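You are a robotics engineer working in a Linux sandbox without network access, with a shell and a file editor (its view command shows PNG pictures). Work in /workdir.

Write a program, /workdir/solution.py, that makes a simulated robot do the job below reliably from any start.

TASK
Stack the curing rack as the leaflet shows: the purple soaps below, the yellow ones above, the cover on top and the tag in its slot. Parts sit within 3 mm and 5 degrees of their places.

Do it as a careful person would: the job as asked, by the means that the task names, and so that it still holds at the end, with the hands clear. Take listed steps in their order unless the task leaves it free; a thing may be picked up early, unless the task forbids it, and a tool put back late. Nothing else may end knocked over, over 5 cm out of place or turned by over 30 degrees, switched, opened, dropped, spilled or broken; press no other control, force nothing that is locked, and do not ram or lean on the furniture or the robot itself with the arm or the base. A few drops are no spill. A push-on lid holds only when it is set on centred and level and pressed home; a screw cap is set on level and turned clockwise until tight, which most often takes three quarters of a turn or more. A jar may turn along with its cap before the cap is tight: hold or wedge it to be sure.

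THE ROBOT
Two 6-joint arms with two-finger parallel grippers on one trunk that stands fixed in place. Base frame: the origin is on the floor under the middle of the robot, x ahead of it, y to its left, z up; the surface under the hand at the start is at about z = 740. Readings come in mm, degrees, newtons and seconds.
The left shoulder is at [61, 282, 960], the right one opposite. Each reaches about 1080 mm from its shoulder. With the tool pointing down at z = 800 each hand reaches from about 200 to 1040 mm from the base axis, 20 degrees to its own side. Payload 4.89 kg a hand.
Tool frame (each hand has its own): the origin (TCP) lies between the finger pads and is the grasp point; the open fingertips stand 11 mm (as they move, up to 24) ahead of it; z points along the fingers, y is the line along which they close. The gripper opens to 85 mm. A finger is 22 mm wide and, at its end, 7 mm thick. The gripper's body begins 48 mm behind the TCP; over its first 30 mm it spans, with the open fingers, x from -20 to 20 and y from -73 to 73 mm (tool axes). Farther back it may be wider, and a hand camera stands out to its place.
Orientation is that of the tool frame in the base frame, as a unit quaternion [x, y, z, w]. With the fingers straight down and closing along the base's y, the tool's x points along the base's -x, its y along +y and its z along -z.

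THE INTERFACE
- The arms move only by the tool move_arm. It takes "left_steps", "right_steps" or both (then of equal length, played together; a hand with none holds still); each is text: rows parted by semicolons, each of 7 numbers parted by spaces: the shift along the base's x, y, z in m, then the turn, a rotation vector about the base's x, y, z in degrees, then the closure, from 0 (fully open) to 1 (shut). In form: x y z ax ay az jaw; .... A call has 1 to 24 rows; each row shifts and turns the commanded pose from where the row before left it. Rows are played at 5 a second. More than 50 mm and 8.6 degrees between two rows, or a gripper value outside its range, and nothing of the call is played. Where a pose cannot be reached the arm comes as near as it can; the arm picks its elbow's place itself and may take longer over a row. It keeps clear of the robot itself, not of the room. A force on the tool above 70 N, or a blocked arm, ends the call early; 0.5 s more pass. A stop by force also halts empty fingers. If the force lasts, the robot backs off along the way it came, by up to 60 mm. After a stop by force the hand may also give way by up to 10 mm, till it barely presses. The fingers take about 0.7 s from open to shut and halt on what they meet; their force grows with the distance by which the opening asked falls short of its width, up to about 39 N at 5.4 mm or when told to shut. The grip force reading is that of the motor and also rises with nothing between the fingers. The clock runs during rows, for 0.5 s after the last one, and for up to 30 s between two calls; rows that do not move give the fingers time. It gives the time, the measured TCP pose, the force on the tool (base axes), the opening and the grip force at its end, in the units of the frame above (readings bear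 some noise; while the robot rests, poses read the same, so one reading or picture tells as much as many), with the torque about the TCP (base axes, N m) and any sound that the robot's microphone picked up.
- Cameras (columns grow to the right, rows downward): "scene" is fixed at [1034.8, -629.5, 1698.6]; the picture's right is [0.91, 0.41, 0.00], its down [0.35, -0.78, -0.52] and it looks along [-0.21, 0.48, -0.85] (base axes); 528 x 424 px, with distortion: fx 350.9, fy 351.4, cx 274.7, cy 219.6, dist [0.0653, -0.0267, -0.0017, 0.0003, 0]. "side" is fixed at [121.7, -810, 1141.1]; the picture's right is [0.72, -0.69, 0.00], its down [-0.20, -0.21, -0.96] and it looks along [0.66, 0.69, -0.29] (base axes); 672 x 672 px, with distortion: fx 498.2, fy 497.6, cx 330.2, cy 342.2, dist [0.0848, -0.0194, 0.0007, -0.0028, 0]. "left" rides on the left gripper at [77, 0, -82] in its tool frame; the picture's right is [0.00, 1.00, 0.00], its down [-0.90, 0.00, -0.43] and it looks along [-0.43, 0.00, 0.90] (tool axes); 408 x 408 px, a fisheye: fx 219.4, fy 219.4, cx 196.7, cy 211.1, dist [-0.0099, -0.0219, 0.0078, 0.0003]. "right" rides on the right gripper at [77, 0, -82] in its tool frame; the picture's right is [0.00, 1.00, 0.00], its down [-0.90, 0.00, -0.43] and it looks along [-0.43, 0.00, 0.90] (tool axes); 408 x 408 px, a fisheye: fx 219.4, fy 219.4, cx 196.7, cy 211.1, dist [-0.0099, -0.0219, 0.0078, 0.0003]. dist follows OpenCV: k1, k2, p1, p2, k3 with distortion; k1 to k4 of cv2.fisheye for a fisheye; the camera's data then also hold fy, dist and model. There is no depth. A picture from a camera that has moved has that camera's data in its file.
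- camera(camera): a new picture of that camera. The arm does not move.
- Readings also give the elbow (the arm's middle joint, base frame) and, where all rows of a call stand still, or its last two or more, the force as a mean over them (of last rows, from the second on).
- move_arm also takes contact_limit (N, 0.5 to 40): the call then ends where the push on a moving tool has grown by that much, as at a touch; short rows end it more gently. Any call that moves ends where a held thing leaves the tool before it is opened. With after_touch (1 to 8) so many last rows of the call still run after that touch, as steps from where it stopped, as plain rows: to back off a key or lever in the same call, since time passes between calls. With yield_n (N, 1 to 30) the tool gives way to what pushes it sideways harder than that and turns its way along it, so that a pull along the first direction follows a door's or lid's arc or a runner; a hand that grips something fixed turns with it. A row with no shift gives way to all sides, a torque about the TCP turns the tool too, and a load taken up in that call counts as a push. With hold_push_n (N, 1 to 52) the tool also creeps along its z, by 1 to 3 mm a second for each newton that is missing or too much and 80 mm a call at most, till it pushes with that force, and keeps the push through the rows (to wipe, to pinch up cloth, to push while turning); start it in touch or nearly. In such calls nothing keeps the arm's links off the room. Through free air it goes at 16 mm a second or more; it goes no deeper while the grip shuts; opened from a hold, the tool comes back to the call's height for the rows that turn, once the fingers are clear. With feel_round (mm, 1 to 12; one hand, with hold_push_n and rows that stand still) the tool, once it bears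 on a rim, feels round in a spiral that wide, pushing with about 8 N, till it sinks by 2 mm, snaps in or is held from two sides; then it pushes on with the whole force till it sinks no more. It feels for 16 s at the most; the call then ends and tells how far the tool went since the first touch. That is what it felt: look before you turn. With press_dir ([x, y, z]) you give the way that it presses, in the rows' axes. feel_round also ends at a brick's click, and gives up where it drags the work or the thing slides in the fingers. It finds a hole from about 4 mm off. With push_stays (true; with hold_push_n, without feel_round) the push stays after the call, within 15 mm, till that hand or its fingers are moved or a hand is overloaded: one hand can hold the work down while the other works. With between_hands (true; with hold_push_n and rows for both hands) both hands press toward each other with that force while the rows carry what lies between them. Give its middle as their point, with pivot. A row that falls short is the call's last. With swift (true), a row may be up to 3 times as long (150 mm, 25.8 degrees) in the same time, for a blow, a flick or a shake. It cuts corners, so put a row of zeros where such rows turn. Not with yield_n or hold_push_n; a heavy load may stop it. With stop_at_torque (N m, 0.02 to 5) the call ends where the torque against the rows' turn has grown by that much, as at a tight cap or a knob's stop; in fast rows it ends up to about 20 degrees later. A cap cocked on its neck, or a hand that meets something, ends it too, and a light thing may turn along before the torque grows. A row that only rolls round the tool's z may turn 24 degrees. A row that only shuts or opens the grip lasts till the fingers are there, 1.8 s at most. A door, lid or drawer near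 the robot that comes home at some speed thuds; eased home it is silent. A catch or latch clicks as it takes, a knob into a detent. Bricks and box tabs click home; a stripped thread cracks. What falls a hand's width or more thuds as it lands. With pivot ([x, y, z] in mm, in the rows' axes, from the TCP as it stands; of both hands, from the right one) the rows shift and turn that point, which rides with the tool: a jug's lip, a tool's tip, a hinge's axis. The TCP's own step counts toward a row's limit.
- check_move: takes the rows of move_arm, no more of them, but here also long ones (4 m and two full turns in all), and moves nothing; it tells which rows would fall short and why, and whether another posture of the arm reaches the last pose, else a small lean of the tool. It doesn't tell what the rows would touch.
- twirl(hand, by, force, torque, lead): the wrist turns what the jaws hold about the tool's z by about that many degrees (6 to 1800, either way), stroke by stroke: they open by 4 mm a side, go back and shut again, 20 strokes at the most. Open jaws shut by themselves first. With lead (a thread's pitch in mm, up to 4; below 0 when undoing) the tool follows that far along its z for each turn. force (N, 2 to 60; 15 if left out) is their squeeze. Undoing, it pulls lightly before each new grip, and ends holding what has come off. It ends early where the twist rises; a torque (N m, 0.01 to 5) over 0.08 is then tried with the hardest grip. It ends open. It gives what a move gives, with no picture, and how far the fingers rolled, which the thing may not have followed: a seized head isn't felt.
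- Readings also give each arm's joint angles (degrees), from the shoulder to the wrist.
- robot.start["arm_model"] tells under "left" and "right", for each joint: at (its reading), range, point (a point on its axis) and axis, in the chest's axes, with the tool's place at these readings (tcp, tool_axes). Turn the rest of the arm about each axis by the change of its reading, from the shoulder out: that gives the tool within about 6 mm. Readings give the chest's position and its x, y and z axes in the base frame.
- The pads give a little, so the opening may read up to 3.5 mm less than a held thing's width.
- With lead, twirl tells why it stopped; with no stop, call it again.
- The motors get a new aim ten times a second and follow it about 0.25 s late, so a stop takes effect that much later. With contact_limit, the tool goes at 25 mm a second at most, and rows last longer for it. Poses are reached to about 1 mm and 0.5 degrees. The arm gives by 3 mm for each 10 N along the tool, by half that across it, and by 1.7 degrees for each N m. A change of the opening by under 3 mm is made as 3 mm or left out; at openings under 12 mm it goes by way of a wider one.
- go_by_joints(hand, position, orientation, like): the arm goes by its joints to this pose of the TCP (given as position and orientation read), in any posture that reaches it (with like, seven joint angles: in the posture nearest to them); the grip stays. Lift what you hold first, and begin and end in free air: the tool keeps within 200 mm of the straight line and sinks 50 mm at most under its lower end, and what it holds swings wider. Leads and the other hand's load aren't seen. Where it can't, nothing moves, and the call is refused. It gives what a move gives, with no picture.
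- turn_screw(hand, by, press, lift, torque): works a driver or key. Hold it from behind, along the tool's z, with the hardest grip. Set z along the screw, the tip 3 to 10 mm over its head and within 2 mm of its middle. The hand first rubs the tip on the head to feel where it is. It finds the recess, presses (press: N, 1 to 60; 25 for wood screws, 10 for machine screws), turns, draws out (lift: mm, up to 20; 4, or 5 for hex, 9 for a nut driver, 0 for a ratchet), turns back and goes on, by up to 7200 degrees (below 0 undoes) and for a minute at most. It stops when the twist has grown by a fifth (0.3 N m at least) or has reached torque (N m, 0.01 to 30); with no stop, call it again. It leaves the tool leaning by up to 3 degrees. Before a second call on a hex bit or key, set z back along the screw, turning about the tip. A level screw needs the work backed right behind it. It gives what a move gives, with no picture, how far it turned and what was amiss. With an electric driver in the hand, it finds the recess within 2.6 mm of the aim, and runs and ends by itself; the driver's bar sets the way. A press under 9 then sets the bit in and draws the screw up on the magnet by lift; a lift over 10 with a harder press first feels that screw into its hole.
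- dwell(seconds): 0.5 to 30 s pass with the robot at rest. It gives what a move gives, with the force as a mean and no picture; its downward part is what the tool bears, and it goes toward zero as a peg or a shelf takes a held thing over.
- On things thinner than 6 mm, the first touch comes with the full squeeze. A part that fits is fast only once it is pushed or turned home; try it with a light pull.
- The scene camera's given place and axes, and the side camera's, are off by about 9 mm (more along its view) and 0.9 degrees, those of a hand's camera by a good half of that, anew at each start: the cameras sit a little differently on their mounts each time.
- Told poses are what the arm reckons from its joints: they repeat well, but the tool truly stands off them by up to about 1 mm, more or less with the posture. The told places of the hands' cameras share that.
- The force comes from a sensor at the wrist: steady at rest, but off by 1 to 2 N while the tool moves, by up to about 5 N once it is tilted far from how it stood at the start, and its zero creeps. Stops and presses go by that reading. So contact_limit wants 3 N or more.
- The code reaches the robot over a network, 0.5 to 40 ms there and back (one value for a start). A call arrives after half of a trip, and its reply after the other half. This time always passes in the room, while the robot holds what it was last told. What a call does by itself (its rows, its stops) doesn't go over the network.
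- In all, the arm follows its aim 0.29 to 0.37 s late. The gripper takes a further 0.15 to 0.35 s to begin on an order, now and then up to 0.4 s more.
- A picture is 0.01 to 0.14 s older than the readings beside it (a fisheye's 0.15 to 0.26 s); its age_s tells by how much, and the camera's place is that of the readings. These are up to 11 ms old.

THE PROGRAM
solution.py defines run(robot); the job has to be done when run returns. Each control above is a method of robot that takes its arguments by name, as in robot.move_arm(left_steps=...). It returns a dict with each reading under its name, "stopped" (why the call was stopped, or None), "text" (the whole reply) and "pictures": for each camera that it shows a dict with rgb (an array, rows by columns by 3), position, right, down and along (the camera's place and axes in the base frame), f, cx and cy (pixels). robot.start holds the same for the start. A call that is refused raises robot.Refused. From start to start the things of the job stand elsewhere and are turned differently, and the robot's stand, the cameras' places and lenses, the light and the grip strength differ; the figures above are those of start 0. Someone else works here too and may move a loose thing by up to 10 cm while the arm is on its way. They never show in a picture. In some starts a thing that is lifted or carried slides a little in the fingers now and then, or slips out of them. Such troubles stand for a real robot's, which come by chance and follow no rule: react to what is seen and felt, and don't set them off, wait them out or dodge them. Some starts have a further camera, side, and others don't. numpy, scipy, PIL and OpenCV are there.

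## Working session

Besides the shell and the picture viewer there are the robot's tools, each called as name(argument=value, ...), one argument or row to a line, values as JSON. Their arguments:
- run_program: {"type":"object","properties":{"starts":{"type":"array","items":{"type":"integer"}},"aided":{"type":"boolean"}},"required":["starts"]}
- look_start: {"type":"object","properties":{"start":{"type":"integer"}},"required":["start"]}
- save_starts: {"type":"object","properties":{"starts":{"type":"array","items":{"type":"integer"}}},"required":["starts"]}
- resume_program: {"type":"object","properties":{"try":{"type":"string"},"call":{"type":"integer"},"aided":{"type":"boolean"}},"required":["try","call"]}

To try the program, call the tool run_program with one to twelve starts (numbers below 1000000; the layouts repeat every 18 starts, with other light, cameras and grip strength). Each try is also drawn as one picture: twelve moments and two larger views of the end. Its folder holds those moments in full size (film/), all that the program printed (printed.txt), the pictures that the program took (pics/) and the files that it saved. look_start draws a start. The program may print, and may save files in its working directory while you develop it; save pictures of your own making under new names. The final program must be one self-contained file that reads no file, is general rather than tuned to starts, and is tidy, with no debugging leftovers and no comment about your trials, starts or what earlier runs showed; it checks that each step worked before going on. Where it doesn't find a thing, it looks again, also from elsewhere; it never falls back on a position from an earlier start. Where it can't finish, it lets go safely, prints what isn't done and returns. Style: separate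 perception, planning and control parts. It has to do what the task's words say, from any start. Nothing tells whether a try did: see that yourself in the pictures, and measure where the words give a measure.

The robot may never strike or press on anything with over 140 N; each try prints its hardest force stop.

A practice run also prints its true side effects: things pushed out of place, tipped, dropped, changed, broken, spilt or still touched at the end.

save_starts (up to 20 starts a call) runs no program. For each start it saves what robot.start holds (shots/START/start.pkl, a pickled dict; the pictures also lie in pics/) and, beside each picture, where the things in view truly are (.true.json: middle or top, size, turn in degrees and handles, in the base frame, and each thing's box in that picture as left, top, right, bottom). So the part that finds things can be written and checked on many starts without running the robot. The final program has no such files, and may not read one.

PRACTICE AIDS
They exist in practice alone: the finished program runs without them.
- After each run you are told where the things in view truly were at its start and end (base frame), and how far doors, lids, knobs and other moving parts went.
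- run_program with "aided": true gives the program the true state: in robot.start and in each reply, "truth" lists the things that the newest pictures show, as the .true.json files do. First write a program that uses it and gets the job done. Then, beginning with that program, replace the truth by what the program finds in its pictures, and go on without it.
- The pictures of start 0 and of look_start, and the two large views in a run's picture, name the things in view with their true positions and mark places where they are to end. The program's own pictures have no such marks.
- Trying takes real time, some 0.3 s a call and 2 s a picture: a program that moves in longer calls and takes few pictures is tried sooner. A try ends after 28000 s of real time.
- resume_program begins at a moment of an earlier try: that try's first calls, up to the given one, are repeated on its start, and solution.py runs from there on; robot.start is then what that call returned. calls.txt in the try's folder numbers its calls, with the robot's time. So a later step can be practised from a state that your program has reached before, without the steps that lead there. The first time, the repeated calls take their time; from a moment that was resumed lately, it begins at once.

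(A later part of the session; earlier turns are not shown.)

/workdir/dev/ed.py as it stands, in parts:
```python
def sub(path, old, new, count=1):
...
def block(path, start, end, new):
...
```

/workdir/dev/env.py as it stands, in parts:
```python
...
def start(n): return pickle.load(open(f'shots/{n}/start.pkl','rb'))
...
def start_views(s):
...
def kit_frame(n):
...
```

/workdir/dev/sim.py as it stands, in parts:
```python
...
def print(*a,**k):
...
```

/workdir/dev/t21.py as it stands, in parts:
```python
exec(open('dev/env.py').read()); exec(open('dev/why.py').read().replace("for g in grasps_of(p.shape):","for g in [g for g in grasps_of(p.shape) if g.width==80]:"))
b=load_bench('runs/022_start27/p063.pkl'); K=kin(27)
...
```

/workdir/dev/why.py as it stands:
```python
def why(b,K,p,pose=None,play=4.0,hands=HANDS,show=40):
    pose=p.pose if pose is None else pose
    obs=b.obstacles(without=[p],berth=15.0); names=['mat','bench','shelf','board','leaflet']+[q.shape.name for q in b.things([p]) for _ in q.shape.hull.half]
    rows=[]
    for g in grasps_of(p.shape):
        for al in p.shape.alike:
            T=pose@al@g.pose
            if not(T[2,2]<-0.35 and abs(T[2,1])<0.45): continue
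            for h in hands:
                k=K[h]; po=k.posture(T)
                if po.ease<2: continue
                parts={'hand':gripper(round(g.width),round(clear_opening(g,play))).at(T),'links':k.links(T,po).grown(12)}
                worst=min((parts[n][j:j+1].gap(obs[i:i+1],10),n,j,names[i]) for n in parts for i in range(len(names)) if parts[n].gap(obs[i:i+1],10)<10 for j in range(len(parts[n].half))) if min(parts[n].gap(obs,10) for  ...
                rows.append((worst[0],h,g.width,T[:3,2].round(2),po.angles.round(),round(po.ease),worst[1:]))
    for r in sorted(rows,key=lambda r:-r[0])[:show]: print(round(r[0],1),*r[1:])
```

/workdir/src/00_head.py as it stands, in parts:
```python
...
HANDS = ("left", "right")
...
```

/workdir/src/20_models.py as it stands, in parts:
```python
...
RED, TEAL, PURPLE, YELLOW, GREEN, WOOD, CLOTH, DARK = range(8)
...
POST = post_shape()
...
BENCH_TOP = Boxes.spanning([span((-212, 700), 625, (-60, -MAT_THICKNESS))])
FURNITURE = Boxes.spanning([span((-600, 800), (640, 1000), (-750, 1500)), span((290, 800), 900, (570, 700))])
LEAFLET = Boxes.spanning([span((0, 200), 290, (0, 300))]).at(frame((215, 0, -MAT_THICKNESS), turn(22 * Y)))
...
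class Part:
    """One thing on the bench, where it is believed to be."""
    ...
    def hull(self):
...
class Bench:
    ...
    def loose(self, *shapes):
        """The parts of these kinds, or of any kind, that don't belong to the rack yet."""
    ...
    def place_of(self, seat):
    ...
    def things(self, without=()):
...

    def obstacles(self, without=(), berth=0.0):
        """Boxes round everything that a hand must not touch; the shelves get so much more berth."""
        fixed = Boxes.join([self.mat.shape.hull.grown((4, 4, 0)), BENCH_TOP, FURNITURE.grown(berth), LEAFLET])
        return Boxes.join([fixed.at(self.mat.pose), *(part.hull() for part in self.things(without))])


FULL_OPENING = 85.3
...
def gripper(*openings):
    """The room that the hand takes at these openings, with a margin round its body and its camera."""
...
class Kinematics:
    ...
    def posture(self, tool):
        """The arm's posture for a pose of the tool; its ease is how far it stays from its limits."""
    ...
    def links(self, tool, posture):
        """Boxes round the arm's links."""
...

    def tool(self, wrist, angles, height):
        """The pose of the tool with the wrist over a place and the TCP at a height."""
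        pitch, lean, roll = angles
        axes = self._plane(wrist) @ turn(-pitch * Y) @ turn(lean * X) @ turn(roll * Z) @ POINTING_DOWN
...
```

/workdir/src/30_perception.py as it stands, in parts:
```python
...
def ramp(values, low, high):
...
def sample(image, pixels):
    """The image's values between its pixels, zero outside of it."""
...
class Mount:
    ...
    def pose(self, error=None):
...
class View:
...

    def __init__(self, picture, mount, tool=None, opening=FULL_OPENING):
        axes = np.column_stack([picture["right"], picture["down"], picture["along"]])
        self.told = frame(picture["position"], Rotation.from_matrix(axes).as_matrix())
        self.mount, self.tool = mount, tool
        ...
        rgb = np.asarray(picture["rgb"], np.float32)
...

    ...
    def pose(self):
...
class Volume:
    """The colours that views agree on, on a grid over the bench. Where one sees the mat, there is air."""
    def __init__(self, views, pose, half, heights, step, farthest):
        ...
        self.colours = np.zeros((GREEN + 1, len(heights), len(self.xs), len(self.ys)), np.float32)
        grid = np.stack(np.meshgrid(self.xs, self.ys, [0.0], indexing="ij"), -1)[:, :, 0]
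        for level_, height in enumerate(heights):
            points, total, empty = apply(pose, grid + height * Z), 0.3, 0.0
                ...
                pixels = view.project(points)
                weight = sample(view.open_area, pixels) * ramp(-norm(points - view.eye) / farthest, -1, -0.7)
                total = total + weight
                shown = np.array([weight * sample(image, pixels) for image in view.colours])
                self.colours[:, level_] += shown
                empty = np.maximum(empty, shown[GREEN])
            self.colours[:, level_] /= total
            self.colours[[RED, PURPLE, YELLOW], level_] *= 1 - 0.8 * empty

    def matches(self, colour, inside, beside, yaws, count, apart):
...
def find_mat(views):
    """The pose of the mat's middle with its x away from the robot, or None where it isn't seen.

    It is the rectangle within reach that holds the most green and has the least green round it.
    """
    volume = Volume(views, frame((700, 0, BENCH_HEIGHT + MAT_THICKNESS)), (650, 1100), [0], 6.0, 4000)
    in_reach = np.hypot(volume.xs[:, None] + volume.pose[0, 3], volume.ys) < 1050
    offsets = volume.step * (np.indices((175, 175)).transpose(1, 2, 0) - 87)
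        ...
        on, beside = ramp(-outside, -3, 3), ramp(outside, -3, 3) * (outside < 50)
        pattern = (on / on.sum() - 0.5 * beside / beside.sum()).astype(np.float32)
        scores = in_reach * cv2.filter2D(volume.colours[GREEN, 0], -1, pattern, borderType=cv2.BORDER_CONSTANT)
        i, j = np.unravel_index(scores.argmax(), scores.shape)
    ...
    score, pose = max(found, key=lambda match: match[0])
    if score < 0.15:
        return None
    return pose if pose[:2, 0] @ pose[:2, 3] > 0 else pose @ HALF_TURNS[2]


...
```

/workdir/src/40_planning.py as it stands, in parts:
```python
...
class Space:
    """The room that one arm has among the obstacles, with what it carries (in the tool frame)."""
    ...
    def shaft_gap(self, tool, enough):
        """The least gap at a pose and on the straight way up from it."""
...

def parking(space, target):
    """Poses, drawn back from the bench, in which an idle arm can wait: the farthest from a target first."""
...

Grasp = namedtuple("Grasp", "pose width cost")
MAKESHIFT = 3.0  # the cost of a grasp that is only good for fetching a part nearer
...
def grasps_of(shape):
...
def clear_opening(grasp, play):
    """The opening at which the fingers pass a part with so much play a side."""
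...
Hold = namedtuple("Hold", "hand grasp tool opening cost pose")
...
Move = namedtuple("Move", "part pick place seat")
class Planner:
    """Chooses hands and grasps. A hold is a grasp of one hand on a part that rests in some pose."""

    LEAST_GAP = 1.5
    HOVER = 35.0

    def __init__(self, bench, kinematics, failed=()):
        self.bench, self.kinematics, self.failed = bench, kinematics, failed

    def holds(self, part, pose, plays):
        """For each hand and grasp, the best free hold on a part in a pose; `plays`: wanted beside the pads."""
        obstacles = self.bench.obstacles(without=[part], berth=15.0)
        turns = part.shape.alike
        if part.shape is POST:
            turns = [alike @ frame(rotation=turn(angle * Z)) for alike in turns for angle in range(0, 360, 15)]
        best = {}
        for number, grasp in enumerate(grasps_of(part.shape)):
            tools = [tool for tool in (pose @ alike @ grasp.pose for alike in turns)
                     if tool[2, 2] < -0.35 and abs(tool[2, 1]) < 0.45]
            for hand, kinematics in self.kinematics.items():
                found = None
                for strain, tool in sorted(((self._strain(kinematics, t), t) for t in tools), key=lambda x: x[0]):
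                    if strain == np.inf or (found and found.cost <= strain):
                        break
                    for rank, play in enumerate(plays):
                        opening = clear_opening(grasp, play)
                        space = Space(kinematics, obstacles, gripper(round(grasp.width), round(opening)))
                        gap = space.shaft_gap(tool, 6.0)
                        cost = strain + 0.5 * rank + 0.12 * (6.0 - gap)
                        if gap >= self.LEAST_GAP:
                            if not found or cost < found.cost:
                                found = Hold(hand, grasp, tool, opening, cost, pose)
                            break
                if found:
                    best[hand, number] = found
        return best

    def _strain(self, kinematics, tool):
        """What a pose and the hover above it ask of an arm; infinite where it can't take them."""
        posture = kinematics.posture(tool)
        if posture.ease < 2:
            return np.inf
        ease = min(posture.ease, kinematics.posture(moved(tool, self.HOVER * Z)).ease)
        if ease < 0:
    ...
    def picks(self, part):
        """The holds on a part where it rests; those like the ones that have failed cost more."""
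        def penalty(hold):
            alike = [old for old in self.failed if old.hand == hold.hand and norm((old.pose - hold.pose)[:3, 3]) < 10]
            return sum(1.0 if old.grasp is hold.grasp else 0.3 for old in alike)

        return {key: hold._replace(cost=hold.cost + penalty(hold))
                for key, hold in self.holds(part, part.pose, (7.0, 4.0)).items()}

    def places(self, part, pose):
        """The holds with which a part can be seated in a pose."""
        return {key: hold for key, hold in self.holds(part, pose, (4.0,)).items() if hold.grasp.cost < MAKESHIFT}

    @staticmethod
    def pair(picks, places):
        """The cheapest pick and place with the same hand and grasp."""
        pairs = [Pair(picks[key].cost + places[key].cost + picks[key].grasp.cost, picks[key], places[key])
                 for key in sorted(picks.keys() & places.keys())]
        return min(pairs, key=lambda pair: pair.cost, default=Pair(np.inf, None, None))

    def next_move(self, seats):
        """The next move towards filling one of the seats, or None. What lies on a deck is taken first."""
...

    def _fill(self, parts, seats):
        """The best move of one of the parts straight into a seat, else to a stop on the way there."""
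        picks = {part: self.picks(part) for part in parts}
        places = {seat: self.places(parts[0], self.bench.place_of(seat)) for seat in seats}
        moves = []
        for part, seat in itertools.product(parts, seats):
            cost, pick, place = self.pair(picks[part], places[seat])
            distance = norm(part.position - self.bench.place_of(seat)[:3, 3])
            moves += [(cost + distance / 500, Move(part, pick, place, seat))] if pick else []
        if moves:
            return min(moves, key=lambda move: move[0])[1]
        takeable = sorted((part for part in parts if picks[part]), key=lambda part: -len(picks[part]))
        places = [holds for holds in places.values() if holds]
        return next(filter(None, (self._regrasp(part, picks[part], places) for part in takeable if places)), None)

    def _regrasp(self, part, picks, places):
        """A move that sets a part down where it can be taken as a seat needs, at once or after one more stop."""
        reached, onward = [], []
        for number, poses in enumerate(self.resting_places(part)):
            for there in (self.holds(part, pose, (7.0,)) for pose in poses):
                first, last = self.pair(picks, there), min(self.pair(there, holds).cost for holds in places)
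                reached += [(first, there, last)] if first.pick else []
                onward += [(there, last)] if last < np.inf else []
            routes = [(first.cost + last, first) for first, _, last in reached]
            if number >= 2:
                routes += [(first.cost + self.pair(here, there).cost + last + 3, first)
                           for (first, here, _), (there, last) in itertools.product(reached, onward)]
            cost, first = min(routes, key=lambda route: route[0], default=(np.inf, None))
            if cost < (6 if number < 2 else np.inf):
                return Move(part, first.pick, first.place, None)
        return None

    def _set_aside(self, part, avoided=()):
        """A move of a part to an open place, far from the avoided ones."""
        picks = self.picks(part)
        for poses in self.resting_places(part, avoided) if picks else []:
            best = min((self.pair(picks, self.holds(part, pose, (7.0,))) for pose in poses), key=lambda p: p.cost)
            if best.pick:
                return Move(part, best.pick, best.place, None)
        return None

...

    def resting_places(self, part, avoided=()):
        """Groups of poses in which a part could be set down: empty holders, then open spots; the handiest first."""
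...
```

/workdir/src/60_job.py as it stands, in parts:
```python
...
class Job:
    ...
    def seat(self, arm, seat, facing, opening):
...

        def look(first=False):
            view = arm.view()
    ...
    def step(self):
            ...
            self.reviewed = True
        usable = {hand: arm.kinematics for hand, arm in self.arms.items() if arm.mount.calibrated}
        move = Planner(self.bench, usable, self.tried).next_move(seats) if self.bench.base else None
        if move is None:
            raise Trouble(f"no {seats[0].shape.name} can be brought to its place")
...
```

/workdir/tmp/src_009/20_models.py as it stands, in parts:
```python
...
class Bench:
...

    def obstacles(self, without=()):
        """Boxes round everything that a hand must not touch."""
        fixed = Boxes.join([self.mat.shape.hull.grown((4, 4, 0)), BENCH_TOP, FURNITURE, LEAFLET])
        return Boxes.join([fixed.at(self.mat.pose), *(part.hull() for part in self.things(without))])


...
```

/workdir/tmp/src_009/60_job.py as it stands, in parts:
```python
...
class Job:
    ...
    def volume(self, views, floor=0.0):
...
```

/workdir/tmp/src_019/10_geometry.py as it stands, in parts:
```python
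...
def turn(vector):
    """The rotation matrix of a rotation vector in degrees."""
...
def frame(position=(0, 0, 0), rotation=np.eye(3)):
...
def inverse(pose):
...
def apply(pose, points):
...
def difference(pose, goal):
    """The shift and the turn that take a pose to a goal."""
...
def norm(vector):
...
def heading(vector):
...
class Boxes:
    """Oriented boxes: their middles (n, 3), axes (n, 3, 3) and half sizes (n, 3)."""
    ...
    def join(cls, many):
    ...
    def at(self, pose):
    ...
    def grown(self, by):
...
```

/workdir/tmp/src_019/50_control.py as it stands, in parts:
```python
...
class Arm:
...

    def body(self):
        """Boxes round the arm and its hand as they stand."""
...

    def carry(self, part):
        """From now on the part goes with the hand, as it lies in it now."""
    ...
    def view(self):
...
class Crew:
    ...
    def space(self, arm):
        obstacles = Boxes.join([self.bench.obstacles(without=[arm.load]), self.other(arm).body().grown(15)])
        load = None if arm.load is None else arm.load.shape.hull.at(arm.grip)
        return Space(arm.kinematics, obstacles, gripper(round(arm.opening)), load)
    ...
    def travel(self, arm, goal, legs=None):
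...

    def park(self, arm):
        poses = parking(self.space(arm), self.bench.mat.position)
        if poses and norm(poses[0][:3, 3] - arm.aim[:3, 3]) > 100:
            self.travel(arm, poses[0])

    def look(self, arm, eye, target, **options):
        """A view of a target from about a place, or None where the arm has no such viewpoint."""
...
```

```bash
cd /workdir && cat > dev/t24.py <<'E'
exec(open('dev/env.py').read())
rows=[]
for n in map(int,sys.argv[1:]):
    F=kit_frame(n%18); W=start_views(start(n)); V=list(W.values()); pose=find_mat(V)
    vol=Volume(V, frame((700, 0, 749)), (650, 1100), [0], 6.0, 4000)
    im=cv2.cvtColor((vol.colours[GREEN,0]*255).astype(np.uint8),cv2.COLOR_GRAY2BGR); im=cv2.resize(im,None,fx=2,fy=2)
    for P,c in ((pose,(0,0,255)),(F@frame((6,0,0)),(0,255,0))):
        if P is None: continue
        q=apply(P,[(x*170,y*430,0) for x,y in ((1,1),(1,-1),(-1,-1),(-1,1))]); cv2.polylines(im,[np.int32([((p[1]+1100)/3,(p[0]-50)/3) for p in q])],True,c,1)
    a=np.hstack([cv2.resize(v.rgb[...,::-1],(217,217)) for v in V]+[np.zeros((217,217,3),np.uint8)]*(4-len(V))); g_=np.hstack([cv2.cvtColor(cv2.resize((v.colours[GREEN]*255).astype(np.uint8),(217,217)),cv2.COLOR_GRAY2BGR) for v in V]+[np.zeros((217,217,3),np.uint8)]*(4-len(V)))
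    rows.append(np.hstack([im,np.vstack([a,g_])]))
cv2.imwrite('tmp/a.png',np.vstack(rows))
E
python3 dev/t24.py 17 3
```

```text
(no output)
```

View /workdir/tmp/a.png

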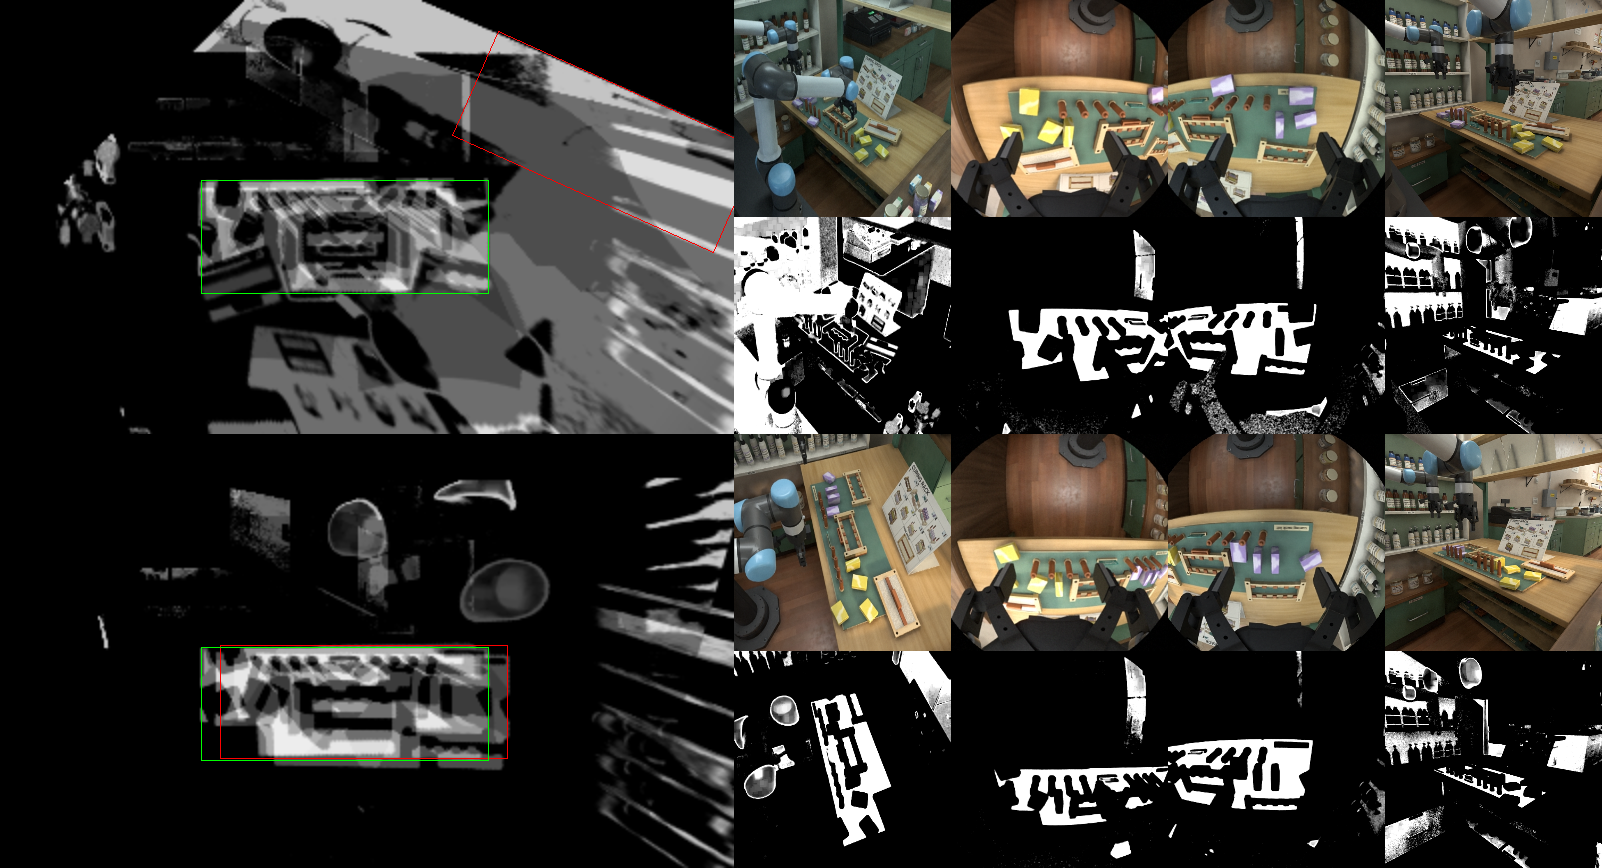

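save_starts(
  starts=[108,109,110,111,112,113,114,115,116,117,118,119,120,121,122,123,124,125,128,146],
)

```text
shots/108: start.pkl, pics/000_scene.true.json, pics/000_right.true.json, pics/000_left.true.json, pics/000_side.true.json
shots/109: start.pkl, pics/000_scene.true.json, pics/000_right.true.json, pics/000_left.true.json, pics/000_side.true.json
shots/110: start.pkl, pics/000_scene.true.json, pics/000_right.true.json, pics/000_left.true.json, pics/000_side.true.json
shots/111: start.pkl, pics/000_scene.true.json, pics/000_right.true.json, pics/000_left.true.json, pics/000_side.true.json
shots/112: start.pkl, pics/000_scene.true.json, pics/000_right.true.json, pics/000_left.true.json, pics/000_side.true.json
shots/113: start.pkl, pics/000_scene.true.json, pics/000_right.true.json, pics/000_left.true.json, pics/000_side.true.json
shots/114: start.pkl, pics/000_scene.true.json, pics/000_right.true.json, pics/000_left.true.json, pics/000_side.true.json
shots/115: start.pkl, pics/000_scene.true.json, pics/000_right.true.json, pics/000_left.true.json, pics/000_side.true.json
shots/116: start.pkl, pics/000_scene.true.json, pics/000_right.true.json, pics/000_left.true.json, pics/000_side.true.json
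shots/117: start.pkl, pics/000_scene.true.json, pics/000_right.true.json, pics/000_left.true.json, pics/000_side.true.json
shots/118: start.pkl, pics/000_scene.true.json, pics/000_right.true.json, pics/000_left.true.json, pics/000_side.true.json
shots/119: start.pkl, pics/000_scene.true.json, pics/000_right.true.json, pics/000_left.true.json, pics/000_side.true.json
shots/120: start.pkl, pics/000_scene.true.json, pics/000_right.true.json, pics/000_left.true.json, pics/000_side.true.json
shots/121: start.pkl, pics/000_scene.true.json, pics/000_right.true.json, pics/000_left.true.json, pics/000_side.true.json
shots/122: start.pkl, pics/000_scene.true.json, pics/000_right.true.json, pics/000_left.true.json, pics/000_side.true.json
shots/123: start.pkl, pics/000_scene.true.json, pics/000_right.true.json, pics/000_left.true.json, pics/000_side.true.json
shots/124: start.pkl, pics/000_scene.true.json, pics/000_right.true.json, pics/000_left.true.json, pics/000_side.true.json
shots/125: start.pkl, pics/000_scene.true.json, pics/000_right.true.json, pics/000_left.true.json, pics/000_side.true.json
shots/128: start.pkl, pics/000_scene.true.json, pics/000_right.true.json, pics/000_left.true.json, pics/000_side.true.json
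shots/146: start.pkl, pics/000_scene.true.json, pics/000_right.true.json, pics/000_left.true.json, pics/000_side.true.json
```

```bash
cd /workdir; cat > dev/t25.py <<'E'
exec(open('dev/env.py').read())
def err(pose,F): return 'None' if pose is None else '%4d %4d %4.1f'%(*(apply(inverse(F),pose[:3,3])[:2]-(6,0)), (heading(pose[:3,0])-heading(F[:3,0])+90)%180-90)
for n in sorted(int(d.split('/')[1]) for d in glob.glob('shots/*')):
    s=start(n); W=start_views(s); F=kit_frame(n)
    print(n,n%18,F[:2,3].round(),np.round(s['left_position']),np.round(s['right_position']),'all',err(find_mat(list(W.values())),F),'hands',err(find_mat([W[h] for h in HANDS]),F),'hands+scene',err(find_mat([W[h] for h in HANDS*2+('scene',)]),F))
E
python3 dev/t25.py
```

```text
0 0 [795. -60.] [683. 292. 999.] [ 683. -343. 1030.] all   -1    4 -1.0 hands   -1   10  1.0 hands+scene    4    4 -0.0
1 1 [854. -65.] [ 541.  147. 1085.] [ 640. -326. 1028.] all   -6   -3  0.0 hands  -12   -3  0.0 hands+scene   -6   -3  0.0
2 2 [588. 474.] [ 437.  477. 1032.] [ 466.   91. 1004.] all   -6    5  0.2 hands   -6   -2  0.2 hands+scene  -10    1  0.2
3 3 [854. -65.] [ 675.  228. 1042.] [ 578. -260. 1013.] all   -6   57  0.0 hands  -12    3 -1.0 hands+scene   -6   39  0.0
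4 4 [754. -15.] [ 542.  273. 1030.] [ 535. -268. 1047.] all   10   -5 -1.0 hands   -2    1  0.0 hands+scene    4   -5 -1.0
5 5 [854. -65.] [ 536.  164. 1053.] [ 638. -393. 1068.] all    0   15 -1.0 hands   -6   -3  0.0 hands+scene    0    9  0.0
6 6 [856. -16.] [ 653.  340. 1041.] [ 530. -182. 1086.] all  -14   13 -1.1 hands   -9   73 -1.1 hands+scene   -7    7 -0.1
7 7 [754.  35.] [ 548.  279. 1094.] [ 588. -159. 1092.] all    4  -13  0.0 hands   -2   -7  0.0 hands+scene    4    5  0.0
8 8 [804. -15.] [ 576.  194. 1067.] [ 489. -276. 1063.] all  -16  -17  1.0 hands  -10    1  1.0 hands+scene  -10   -5  0.0
9 9 [837. -28.] [ 630.  278. 1042.] [ 537. -300. 1094.] all   -1    1  0.4 hands   -7  -10  0.4 hands+scene   -7   -4  0.4
10 10 [804.  35.] [ 686.  338. 1075.] [ 536. -164. 1092.] all    2   -7 -1.0 hands  -10    5  1.0 hands+scene   -4   -7 -1.0
11 11 [854.  35.] [ 561.  256. 1086.] [ 615. -260.  999.] all   -6    5 -1.0 hands    0    5 -2.0 hands+scene    0    5 -2.0
12 12 [803. -50.] [ 629.  233. 1002.] [ 683. -339. 1050.] all   -3    0  0.6 hands    2    0 -0.4 hands+scene    2    6 -0.4
13 13 [809.  33.] [ 582.  288. 1100.] [ 533. -173. 1066.] all   -2    0  0.6 hands   -2    0  0.6 hands+scene   -2    0  0.6
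14 14 [760. -16.] [ 526.  193. 1073.] [ 681. -340. 1058.] all   -2    2  0.2 hands   -8   -3  0.2 hands+scene   -8    8  0.2
15 15 [804.  35.] [ 524.  200. 1009.] [ 570. -257. 1018.] all  -10   -1  1.0 hands  -10   -1  1.0 hands+scene  -10   -1  0.0
16 16 [754.  35.] [ 608.  292. 1099.] [ 522. -204. 1100.] all   -2   -7  0.0 hands   -2    5  0.0 hands+scene   -2   -7  0.0
17 17 [754. -65.] [ 576.  210. 1044.] [ 574. -334. 1004.] all -284  783 -24.0 hands   -8    9  0.0 hands+scene -266  825 -24.0
108 0 [795. -60.] [ 566.  190. 1040.] [ 642. -277. 1096.] all    4   -1 -0.0 hands    4    4 -0.0 hands+scene    4   -1 -0.0
109 1 [854. -65.] [ 538.  158. 1026.] [ 602. -364. 1005.] all   -6   -3  1.0 hands   -6   -3  0.0 hands+scene   -6    9  1.0
110 2 [588. 474.] [ 554.  582. 1055.] [ 474.    8. 1103.] all   -6   -2  0.2 hands   -1    1  0.2 hands+scene   -1    1  0.2
111 3 [854. -65.] [ 538.  156. 1104.] [ 624. -360. 1054.] all   -6   -3  0.0 hands   -6    3 -1.0 hands+scene   -6    3 -1.0
112 4 [754. -15.] [ 670.  336. 1011.] [ 510. -234. 1081.] all   -2  -11  0.0 hands   -8    1  0.0 hands+scene   -2   -5 -1.0
113 5 [854. -65.] [ 654.  160. 1000.] [ 609. -308. 1039.] all  -12   -3  0.0 hands  -12   -9 -1.0 hands+scene  -12    3  0.0
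114 6 [856. -16.] [ 704.  315. 1017.] [ 500. -254. 1030.] all   -7    7 -2.1 hands   -8   13 -2.1 hands+scene  -13    7 -2.1
115 7 [754.  35.] [ 701.  353. 1023.] [ 586. -275. 1020.] all    4   -1  0.0 hands   -2   -1  0.0 hands+scene   -2   -1  0.0
116 8 [804. -15.] [ 653.  337. 1064.] [ 523. -200. 1061.] all  -10    7  0.0 hands   -4    7  1.0 hands+scene   -4    7  0.0
117 9 [837. -28.] [ 585.  212. 1090.] [ 586. -267. 1102.] all   -7    1  0.4 hands   -1    1  0.4 hands+scene   -7    1  0.4
118 10 [804.  35.] [ 674.  406. 1015.] [ 613. -177. 1098.] all  -10   -7 -1.0 hands   -4    5  2.0 hands+scene  -10   -1  1.0
119 11 [854.  35.] [ 551.  233. 1025.] [ 542. -144. 1064.] all   -6   -7  0.0 hands    0   -1  0.0 hands+scene    0   -7  0.0
120 12 [803. -50.] [ 598.  242. 1078.] [ 646. -370. 1022.] all    2    6 -0.4 hands   -3    0  0.6 hands+scene   -3    0  0.6
121 13 [809.  33.] [ 646.  324. 1091.] [ 583. -175. 1020.] all    2  -11 -0.5 hands   -2    6 -0.5 hands+scene   -2   -5 -0.5
122 14 [760. -16.] [ 535.  171. 1084.] [ 612. -332. 1087.] all   -2    2  1.2 hands   -2    2  0.2 hands+scene    3   -3  0.2
123 15 [804.  35.] [ 556.  245. 1060.] [ 588. -166. 1012.] all   -4    5  0.0 hands  -10   -1 -1.0 hands+scene  -10    5 -1.0
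124 16 [754.  35.] [ 594.  233. 1057.] [ 519. -211. 1066.] all  -14  -13 -1.0 hands   -2   -1  0.0 hands+scene   -8    5  0.0
125 17 [754. -65.] [ 519.  213. 1106.] [ 514. -223. 1069.] all   -2   -3  0.0 hands   -2   -3 -1.0 hands+scene   -2   -3 -1.0
128 2 [588. 474.] [ 206.  789. 1076.] [ 381.   73. 1105.] all  -14  -19 -0.8 hands   -6   -2  0.2 hands+scene   -6   -2  0.2
146 2 [588. 474.] [ 205.  790. 1065.] [559.  37. 998.] all    2   -2 -0.8 hands  170  379 29.2 hands+scene   -6    5 -0.8
```

```bash
cd /workdir && python3 - <<'E'
exec(open('dev/ed.py').read())
sub('P','''        grid = np.stack(np.meshgrid(self.xs, self.ys, [0.0], indexing="ij"), -1)[:, :, 0]
''','''        self.seen = np.zeros_like(self.colours[0])
        grid = np.stack(np.meshgrid(self.xs, self.ys, [0.0], indexing="ij"), -1)[:, :, 0]
''')
sub('P','''                weight = sample(view.open_area, pixels) * ramp(-norm(points - view.eye) / farthest, -1, -0.7)
''','''                weight = sample(view.open_area, pixels) * ramp(-norm(points - view.eye) / farthest, -1, -0.7)
                weight *= 0.4 if view.tool is None else 1.0
''')
sub('P','''            self.colours[:, level_] /= total
''','''            self.colours[:, level_] /= total
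            self.seen[level_] = 1 - 0.3 / total
''')
sub('P','''    It is the rectangle within reach that holds the most green and has the least green round it.
''','''    It is the rectangle within reach that holds the most green and is seen to have none round it.
''')
sub('P','''    in_reach = np.hypot(''','''    green = 2 * volume.colours[GREEN, 0] - volume.seen[0]
    in_reach = np.hypot(''')
sub('P','on / on.sum() - 0.5 * beside','on / on.sum() - beside')
sub('P','cv2.filter2D(volume.colours[GREEN, 0], -1','cv2.filter2D(green, -1')
sub('P','''    if score < 0.15:
''','''    SC.append(round(float(score),2))
    if score < 0.15:
''')
E
cat > dev/t25.py <<'E'
exec(open('dev/env.py').read()); SC=[]
def err(pose,F): return 'None' if pose is None else '%4d %4d %4.1f'%(*(apply(inverse(F),pose[:3,3])[:2]-(6,0)), (heading(pose[:3,0])-heading(F[:3,0])+90)%180-90)
for n in sorted(int(d.split('/')[1]) for d in glob.glob('shots/*')):
    s=start(n); W=start_views(s); F=kit_frame(n); SC.clear()
    print(n,'all',err(find_mat(list(W.values())),F),'| no side',err(find_mat([W[h] for h in HANDS+('scene',)]),F),'| hands',err(find_mat([W[h] for h in HANDS]),F),SC)
E
python3 dev/t25.py
```

```text
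0 all   -1    4 -0.0 | no side    4   10 -0.0 | hands   -1   10  1.0 [0.72, 0.78, 0.7]
1 all   -6   -3  0.0 | no side   -6   -3  0.0 | hands   -6   21  0.0 [0.6, 0.56, 0.51]
2 all   -6    5  0.2 | no side  -10    1 -0.8 | hands   -6   -2 -0.8 [0.79, 0.81, 0.74]
3 all   -6   -3  0.0 | no side   -6   39  0.0 | hands  -12   -3 -1.0 [0.64, 0.69, 0.66]
4 all    4   -5 -1.0 | no side    4   -5  0.0 | hands   -2    1  0.0 [0.74, 0.72, 0.61]
5 all   -6    9  0.0 | no side   -6    3 -1.0 | hands   -6    3  0.0 [0.5, 0.53, 0.48]
6 all  -14   13 -1.1 | no side   -7    7 -0.1 | hands   -7    7 -0.1 [0.65, 0.68, 0.57]
7 all   -2   -7  0.0 | no side    4    5  0.0 | hands   -2   -7  0.0 [0.65, 0.67, 0.64]
8 all  -10  -11  0.0 | no side  -10    1  0.0 | hands  -10    1  0.0 [0.57, 0.61, 0.52]
9 all   -1    1  0.4 | no side   -7    1  0.4 | hands   -7    7  0.4 [0.67, 0.71, 0.6]
10 all   -4   -7 -1.0 | no side   -4   -7 -1.0 | hands  -10    5  0.0 [0.58, 0.64, 0.56]
11 all    0    5 -1.0 | no side    0    5 -2.0 | hands    6    5 -2.0 [0.66, 0.65, 0.53]
12 all   -3    0  0.6 | no side    2    6 -0.4 | hands    2   24  0.6 [0.6, 0.57, 0.61]
13 all   -2    0  0.6 | no side   -2    0  0.6 | hands   -2  -11 -0.4 [0.61, 0.61, 0.56]
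14 all   -8    2  0.2 | no side   -8    2  0.2 | hands   -8    2  0.2 [0.64, 0.64, 0.57]
15 all  -10   -1  1.0 | no side  -10   -1  0.0 | hands  -10   -1  0.0 [0.6, 0.64, 0.52]
16 all   -2   -7  0.0 | no side   -2   -7  0.0 | hands   -2    5  0.0 [0.82, 0.81, 0.75]
17 all   -8   -9  0.0 | no side   -8  -15  0.0 | hands   -8   -3  0.0 [0.53, 0.5, 0.63]
108 all    4   -1 -0.0 | no side    4   -1 -0.0 | hands    4    4 -0.0 [0.76, 0.8, 0.69]
109 all   -6   -3  0.0 | no side   -6    3  0.0 | hands   -6   -3  0.0 [0.53, 0.57, 0.45]
110 all   -6   -2  0.2 | no side   -1    1  0.2 | hands   -1   -6  1.2 [0.75, 0.8, 0.72]
111 all   -6   -3 -1.0 | no side   -6    3 -1.0 | hands    0    3  0.0 [0.69, 0.77, 0.68]
112 all   -2  -11 -1.0 | no side   -2   -5 -1.0 | hands   -8    1  0.0 [0.75, 0.78, 0.69]
113 all   -6   -3  0.0 | no side  -12    3  0.0 | hands   -6  -69  1.0 [0.58, 0.59, 0.48]
114 all   -7    7 -2.1 | no side   -7    7 -2.1 | hands   -7    7 -2.1 [0.64, 0.67, 0.54]
115 all    4   -1  0.0 | no side   -2   -1  0.0 | hands   -2   -1  0.0 [0.67, 0.7, 0.61]
116 all   -4    7  0.0 | no side   -4    1  0.0 | hands    2   -5  0.0 [0.6, 0.65, 0.54]
117 all   -1    1  0.4 | no side   -1    1  0.4 | hands   -1    7  0.4 [0.68, 0.72, 0.68]
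118 all   -4   -1  0.0 | no side   -4   -1  1.0 | hands   -4   -1  1.0 [0.65, 0.68, 0.58]
119 all    0   -7  0.0 | no side    0   -7  0.0 | hands    0   89  0.0 [0.7, 0.72, 0.63]
120 all    2    0  0.6 | no side   -3    0  0.6 | hands   -3    0  0.6 [0.76, 0.76, 0.63]
121 all    3   -5  0.5 | no side   -2   -5 -0.5 | hands   -2   -5 -0.5 [0.57, 0.64, 0.55]
122 all   -2    2  0.2 | no side    3    2  0.2 | hands   -2    2  0.2 [0.56, 0.57, 0.58]
123 all   -4    5  0.0 | no side   -4   11  0.0 | hands  -10    5 -1.0 [0.66, 0.66, 0.58]
124 all  -14  -13 -1.0 | no side   -8    5  0.0 | hands   -2    5  1.0 [0.69, 0.77, 0.68]
125 all   -2   -3 -1.0 | no side   -2   -3 -1.0 | hands   -2   -3 -1.0 [0.79, 0.79, 0.72]
128 all   -6   -2  0.2 | no side   -6   -2  0.2 | hands   -6   -2  0.2 [0.66, 0.76, 0.71]
146 all   -1    1 -0.8 | no side   -6    5 -0.8 | hands  -23    5  3.2 [0.5, 0.52, 0.41]
```

```bash
cd /workdir && python3 - <<'E'
exec(open('dev/ed.py').read())
sub('P','''    SC.append(round(float(score),2))
    if score < 0.15:
''','''    if score < 0.3:
''')
# obstacles
block('M','''    def obstacles(self, without=(), berth=0.0):''','''

FULL_OPENING''','''    def obstacles(self, without=()):
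        """Boxes round everything that a hand must not touch; the mat and the bench come first."""
        fixed = Boxes.join([self.mat.shape.hull.grown((4, 4, 0)), BENCH_TOP, FURNITURE, LEAFLET])
        return Boxes.join([fixed.at(self.mat.pose), *(part.hull() for part in self.things(without))])
''')
sub('M','''    def tool(self, wrist, angles, height):''','''    def body(self, tool, opening=FULL_OPENING):
        """Boxes round the arm and its hand, with the berth that the other arm has to give them."""
        return Boxes.join([self.links(tool, self.posture(tool)), gripper(round(opening)).at(tool)]).grown(15)

    def tool(self, wrist, angles, height):''')
block('L','def parking(space, target):','''Grasp = namedtuple''','''def parking(kinematics, bench):
    """The pose, drawn back from the bench and clear of the furniture, in which an idle arm waits."""
    space = Space(kinematics, bench.obstacles(), gripper(round(FULL_OPENING)))
    poses = [kinematics.tool(kinematics.shoulder + turn(angle * Z) @ (reach, kinematics.offset, 0), (0, 0, 0), 1030)
             for angle in range(-20, 21, 10) for reach in (400, 480)]
    return max(poses, key=lambda pose: (space.gap(pose, 60), norm(pose[:3, 3] - bench.mat.position)))


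''')
block('L','''    LEAST_GAP = 1.5''','''    def _strain(''','''    LEAST_GAP = 1.5
    HOVER = 35.0
    EASY = 6.0  # the cost up to which a move is made without looking for a better one
    STOP = 2.0  # the cost of setting a part down on its way

    def __init__(self, bench, kinematics, hands, failed=()):
        self.bench, self.kinematics, self.hands, self.failed = bench, kinematics, hands, failed
        self.parked = {hand: arm.body(parking(arm, bench)) for hand, arm in kinematics.items()}

    def holds(self, part, pose, plays):
        """For each hand and grasp, the best free hold on a part in a pose.

        `plays` gives the cost of each play that may be left beside the pads, the widest first.
        """
        turns = part.shape.alike
        if part.shape is POST:
            turns = [alike @ frame(rotation=turn(angle * Z)) for alike in turns for angle in range(0, 360, 15)]
        best = {}
        for hand in self.hands:
            idle = [body for other, body in self.parked.items() if other != hand]
            obstacles = Boxes.join([self.bench.obstacles(without=[part]), *idle])
            for number, grasp in enumerate(grasps_of(part.shape)):
                tools = [tool for tool in (pose @ alike @ grasp.pose for alike in turns)
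                         if tool[2, 2] < -0.35 and abs(tool[2, 1]) < 0.45]
                least = np.inf
                for strain, n in sorted((self._strain(self.kinematics[hand], t), n) for n, t in enumerate(tools)):
                    if strain >= least:
                        break
                    opening, risk = self._room(self.kinematics[hand], obstacles, grasp, tools[n], plays)
                    if strain + risk < least:
                        least = strain + risk
                        best[hand, number] = Hold(hand, grasp, tools[n], opening, least, pose)
        return best

    def _room(self, kinematics, obstacles, grasp, tool, plays):
        """The widest opening for which there is room round a grasp, and a cost for how tight that room is."""
        for play, cost in plays.items():
            opening = clear_opening(grasp, play)
            hand = gripper(round(grasp.width), round(opening))
            gap = Space(kinematics, obstacles, hand).shaft_gap(tool, 6.0)
            if gap >= self.LEAST_GAP:
                berth = Space(kinematics, FURNITURE.at(self.bench.mat.pose), hand).gap(tool, 20.0)
                return opening, cost + 0.12 * (6.0 - gap) + 0.15 * (20.0 - berth)
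        return None, np.inf

''')
block('L','''        def penalty(hold):''','''    @staticmethod''','''        def penalty(hold):
            return sum(2.0 if old.grasp is hold.grasp else 1.2 for old in self.failed
                       if old.hand == hold.hand and old.grasp.width == hold.grasp.width
                       and norm((old.pose - hold.pose)[:3, 3]) < 10 and old.tool[:3, 2] @ hold.tool[:3, 2] > 0.9)

        return {key: hold._replace(cost=hold.cost + penalty(hold))
                for key, hold in self.holds(part, part.pose, {7.0: 0.0, 4.0: 0.5, 2.0: 3.5}).items()}

    def places(self, part, pose):
        """The holds with which a part can be seated in a pose."""
        return {key: hold for key, hold in self.holds(part, pose, {4.0: 0.0}).items() if hold.grasp.cost < MAKESHIFT}

    def stops(self, part, pose):
        """The holds with which a part can be set down in a pose and taken up again."""
        return self.holds(part, pose, {7.0: 0.0})

''')
block('L','''    def _fill(self, parts, seats):''','''    def resting_places(''','''    def _fill(self, parts, seats):
        """The best move of one of the parts straight into a seat, or to a stop on the way there."""
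        picks = {part: self.picks(part) for part in parts}
        places = {seat: self.places(parts[0], self.bench.place_of(seat)) for seat in seats}
        least, best = np.inf, None
        for part, seat in itertools.product(parts, seats):
            cost, pick, place = self.pair(picks[part], places[seat])
            cost += norm(part.position - self.bench.place_of(seat)[:3, 3]) / 500
            if cost < least:
                least, best = cost, Move(part, pick, place, seat)
        places = [holds for holds in places.values() if holds]
        takeable = [part for part in parts if picks[part] and places]
        for part in sorted(takeable, key=lambda part: min(hold.cost for hold in picks[part].values())):
            if least < self.EASY + self.STOP * (best is not None and best.seat is None):
                break
            cost, first = self._regrasp(part, picks[part], places)
            if cost < least:
                least, best = cost, Move(part, first.pick, first.place, None)
        return best

    def _regrasp(self, part, picks, places):
        """The cost of the best route to a seat by way of one or two stops, and the pair of holds that begins it."""
        reached, onward, best = [], [], (np.inf, None)
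        for number, poses in enumerate(self.resting_places(part)):
            for there in (self.stops(part, pose) for pose in poses):
                first, last = self.pair(picks, there), min(self.pair(there, holds).cost for holds in places)
                reached += [(first, there, last)] if first.pick else []
                onward += [(there, last)] if last < np.inf else []
            routes = [(first.cost + last + self.STOP, first) for first, _, last in reached]
            if number >= 2:
                routes += [(first.cost + self.pair(here, there).cost + last + 2.5 * self.STOP, first)
                           for (first, here, _), (there, last) in itertools.product(reached, onward)]
            best = min(routes + [best], key=lambda route: route[0])
            if best[0] < (self.EASY + self.STOP if number < 2 else np.inf):
                break
        return best

    def _set_aside(self, part, avoided=()):
        """A move of a part to an open place, far from the avoided ones."""
        picks = self.picks(part)
        for poses in self.resting_places(part, avoided) if picks else []:
            best = min((self.pair(picks, self.stops(part, pose)) for pose in poses), key=lambda pair: pair.cost)
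            if best.pick:
                return Move(part, best.pick, best.place, None)
        return None

    def _unblock(self, parts, seats):
        """A move that takes away the loose thing which keeps the hands most from the parts, or from the seats."""
        def options(without):
            planner = copy.copy(self)
            planner.bench = copy.copy(self.bench)
            planner.bench.parts = [part for part in self.bench.parts if part is not without]
            return np.array([sum(len(planner.picks(part)) for part in parts),
                             sum(len(planner.places(parts[0], self.bench.place_of(seat))) for seat in seats)])

        wanted = parts + [Part(seat.shape, self.bench.place_of(seat)) for seat in seats]
        hulls, now = Boxes.join(part.hull() for part in wanted), options(None)
        gains = {other: (options(other) - now)[now.argmin()]
                 for other in self.bench.loose() if other.hull().gap(hulls, 120) < 120}
        blockers = sorted((other for other in gains if gains[other] > 0), key=lambda other: -gains[other])
        return next(filter(None, (self._set_aside(other, wanted) for other in blockers)), None)

''')
block('C','''    def body(self):''','''    def carry(''','')
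sub('C','''        obstacles = Boxes.join([self.bench.obstacles(without=[arm.load]), self.other(arm).body().grown(15)])
''','''        other = self.other(arm)
        obstacles = Boxes.join([self.bench.obstacles([arm.load]), other.kinematics.body(other.tool, other.opening)])
''')
block('C','''    def park(self, arm):''','''    def look(''','''    def park(self, arm):
        pose = parking(arm.kinematics, self.bench)
        if max(map(norm, difference(arm.aim, pose))) > 10:
            self.travel(arm, pose)

''')
sub('J','''        usable = {hand: arm.kinematics for hand, arm in self.arms.items() if arm.mount.calibrated}
        move = Planner(self.bench, usable, self.tried).next_move(seats) if self.bench.base else None
''','''        kinematics = {hand: arm.kinematics for hand, arm in self.arms.items()}
        usable = [hand for hand, arm in self.arms.items() if arm.mount.calibrated]
        move = Planner(self.bench, kinematics, usable, self.tried).next_move(seats) if self.bench.base else None
''')
sub('dev/why.py',',berth=15.0','')
E
(python3 dev/sim.py -v 022_start25 022_start27 > tmp/o17.txt 2>&1 &  python3 dev/sim.py -v 022_start26 020_start20 > tmp/o23.txt 2>&1; wait; cat tmp/o17.txt tmp/o23.txt | cut -c1-900)
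```

```text
022_start25 FAIL 22 85s tag r2 0/0 | pur l26 0/0 | pur l26 0/0 | pur l80 35/55 | pur l80 65/25 | pos l20 0/0 | pos r20 0/0 | pos r20 0/0 | pos l20 0/0 | tra l26 0/0 | yel r80 35/45 | yel r80 45/45 | yel l80 54/45 | !the left arm has no free way.@step/approach yel l80 54/45 | yel l80 54/45 | !the left arm has no free way.@step/approach yel l80 54/45 | yel r80 64/35 | !the right arm has no free way.@step/approach yel r80 64/35 | yel> r58 15/15 | yel r80 55/35 | yel l80 54/45 | !the left arm has no free way.@step/approach yel l80 54/45 | yel l80 54/45 | !the left arm has no free way.@step/approach yel l80 54/45 | yel r80 64/35 | !the right arm has no free way.@step/approach yel r80 64/35 | yel l80 54/45 | !the left arm has no free way.@step/approach yel l80 54/45 | !the left arm has no free way.@look_round/survey/park yel l80 54/45 | yel> r80 35/65 | !the right arm has no free way.@step/app
022_start27 ok 21 73s tag l2 0/0 | pur l26 0/0 | pur> l58 15/15 | pur l80 45/45 | pur l80 65/25 | pur> l58 5/15 | pur r80 45/45 | pos l20 0/0 | pos r20 0/0 | pos r20 15/15 | pos l20 15/15 | tra l26 0/0 | yel r26 0/0 | yel r80 14/15 | yel r80 44/45 | yel r80 55/35 | pos l20 0/0 | pos r20 0/0 | pos r20 15/15 | pos l20 15/15 | cov r79 15/15
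022_start26 ok 24 84s tag l2 0/0 | pur l26 0/0 | pur r80 55/45 | pur l80 55/35 | pur> l80 0/0 | pur r80 45/45 | pos l20 0/0 | pos r20 0/0 | pos l20 0/0 | pos r20 0/0 | tra l26 0/0 | yel r80 45/45 | yel r80 44/45 | yel r80 64/35 | !the right arm has no free way.@step/approach yel r80 64/35 | yel l80 64/35 | !the left arm has no free way.@step/approach yel l80 64/35 | yel> r58 9/0 | yel l80 45/45 | yel> r80 0/0 | yel r80 55/35 | pos l20 0/0 | pos r20 0/0 | pos r20 15/15 | pos l20 15/15 | cov r79 15/15
020_start20 ok 20 43s tag l2 0/0 | pur l26 15/15 | pur l80 45/45 | pur l80 35/55 | pur> l58 35/35 | pur l80 55/35 | pos l20 0/0 | pos l20 15/15 | pos l20 0/0 | pos l20 0/0 | tra l26 0/0 | yel l26 0/0 | yel l80 2/0 | yel l80 36/45 | yel l80 45/45 | pos l20 0/0 | pos l20 15/15 | pos l20 30/30 | pos l20 30/30 | cov l18 0/0
```

```bash
cd /workdir; (python3 dev/sim.py -x -v 022_start25 > tmp/o17.txt 2>&1 &  python3 dev/sim.py -x -v 022_start26 > tmp/o23.txt 2>&1; wait; cat tmp/o17.txt tmp/o23.txt | grep -v "^  File\|^    " | cut -c1-200)
```

```text
022_start25   start 0 [ 482.  431. 1030.] [ 0.  0. -1.] [ 0.  0. -0.] 29 20 0 / 79 [757.  88. 744.]
  start 30 [ 482.  431. 1060.] [ 0.  0. -1.] [ 0.  0. -0.] 33 20 0 / 79 [757.  88. 744.]
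  start 90 [ 482.  431. 1120.] [ 0.  0. -1.] [ 0.  0. -0.] 41 20 0 / 79 [757.  88. 744.]
  start 200 [ 482.  431. 1230.] [ 0.  0. -1.] [ 0.  0. -0.] 41 20 0 / 79 [757.  88. 744.]
  goal 0 [ 575. -320.  850.] [ 0.73  0.36 -0.58] [  6.  54. -88.] 8 -9.4 64 / 79 [ 498. -387. 1038.]
  goal 30 [ 575. -320.  880.] [ 0.73  0.36 -0.58] [  6.  54. -88.] 8 -36.3 77 / 79 [ 405. -403. 1123.]
  goal 90 [ 575. -320.  940.] [ 0.73  0.36 -0.58] [  6.  54. -88.] 8 -86.4 77 / 79 [ 405. -403. 1123.]
  goal 200 [ 567. -301. 1050.] [ 0.73  0.37 -0.58] [  6.  54. -88.] 8 -85.6 78 / 79 [ 422. -409. 1147.]
['yel r80 35/45', 'yel r80 45/45', 'yel l80 54/45']
022_start26   start 0 [805.  -4. 968.] [ 0.    0.71 -0.71] [ 8. 44. 78.] 18 20 0 / 79 [808. -13. 744.]
  start 30 [805.  -4. 998.] [ 0.    0.71 -0.71] [ 8. 44. 78.] 18 20 0 / 79 [808. -13. 744.]
  start 90 [ 805.   -4. 1058.] [ 0.    0.71 -0.71] [ 8. 44. 78.] 18 20 0 / 79 [808. -13. 744.]
  start 200 [ 805.   -4. 1168.] [ 0.    0.71 -0.71] [ 8. 44. 78.] 16 20 0 / 79 [808. -13. 744.]
  goal 0 [ 233. -592.  886.] [ 0.53 -0.72 -0.44] [60. 29. 20.] -19 20 0 / 79 [808. -13. 744.]
  goal 30 [ 213. -593.  916.] [ 0.53 -0.72 -0.44] [60. 29. 20.] -18 20 0 / 79 [808. -13. 744.]
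  goal 90 [ 223. -593.  976.] [ 0.53 -0.72 -0.44] [60. 29. 20.] -19 20 0 / 79 [808. -13. 744.]
  goal 200 [ 233. -592. 1086.] [ 0.53 -0.72 -0.44] [60. 29. 20.] -10 20 0 / 79 [808. -13. 744.]
['yel r80 45/45', 'yel r80 44/45', 'yel r80 64/35']
```

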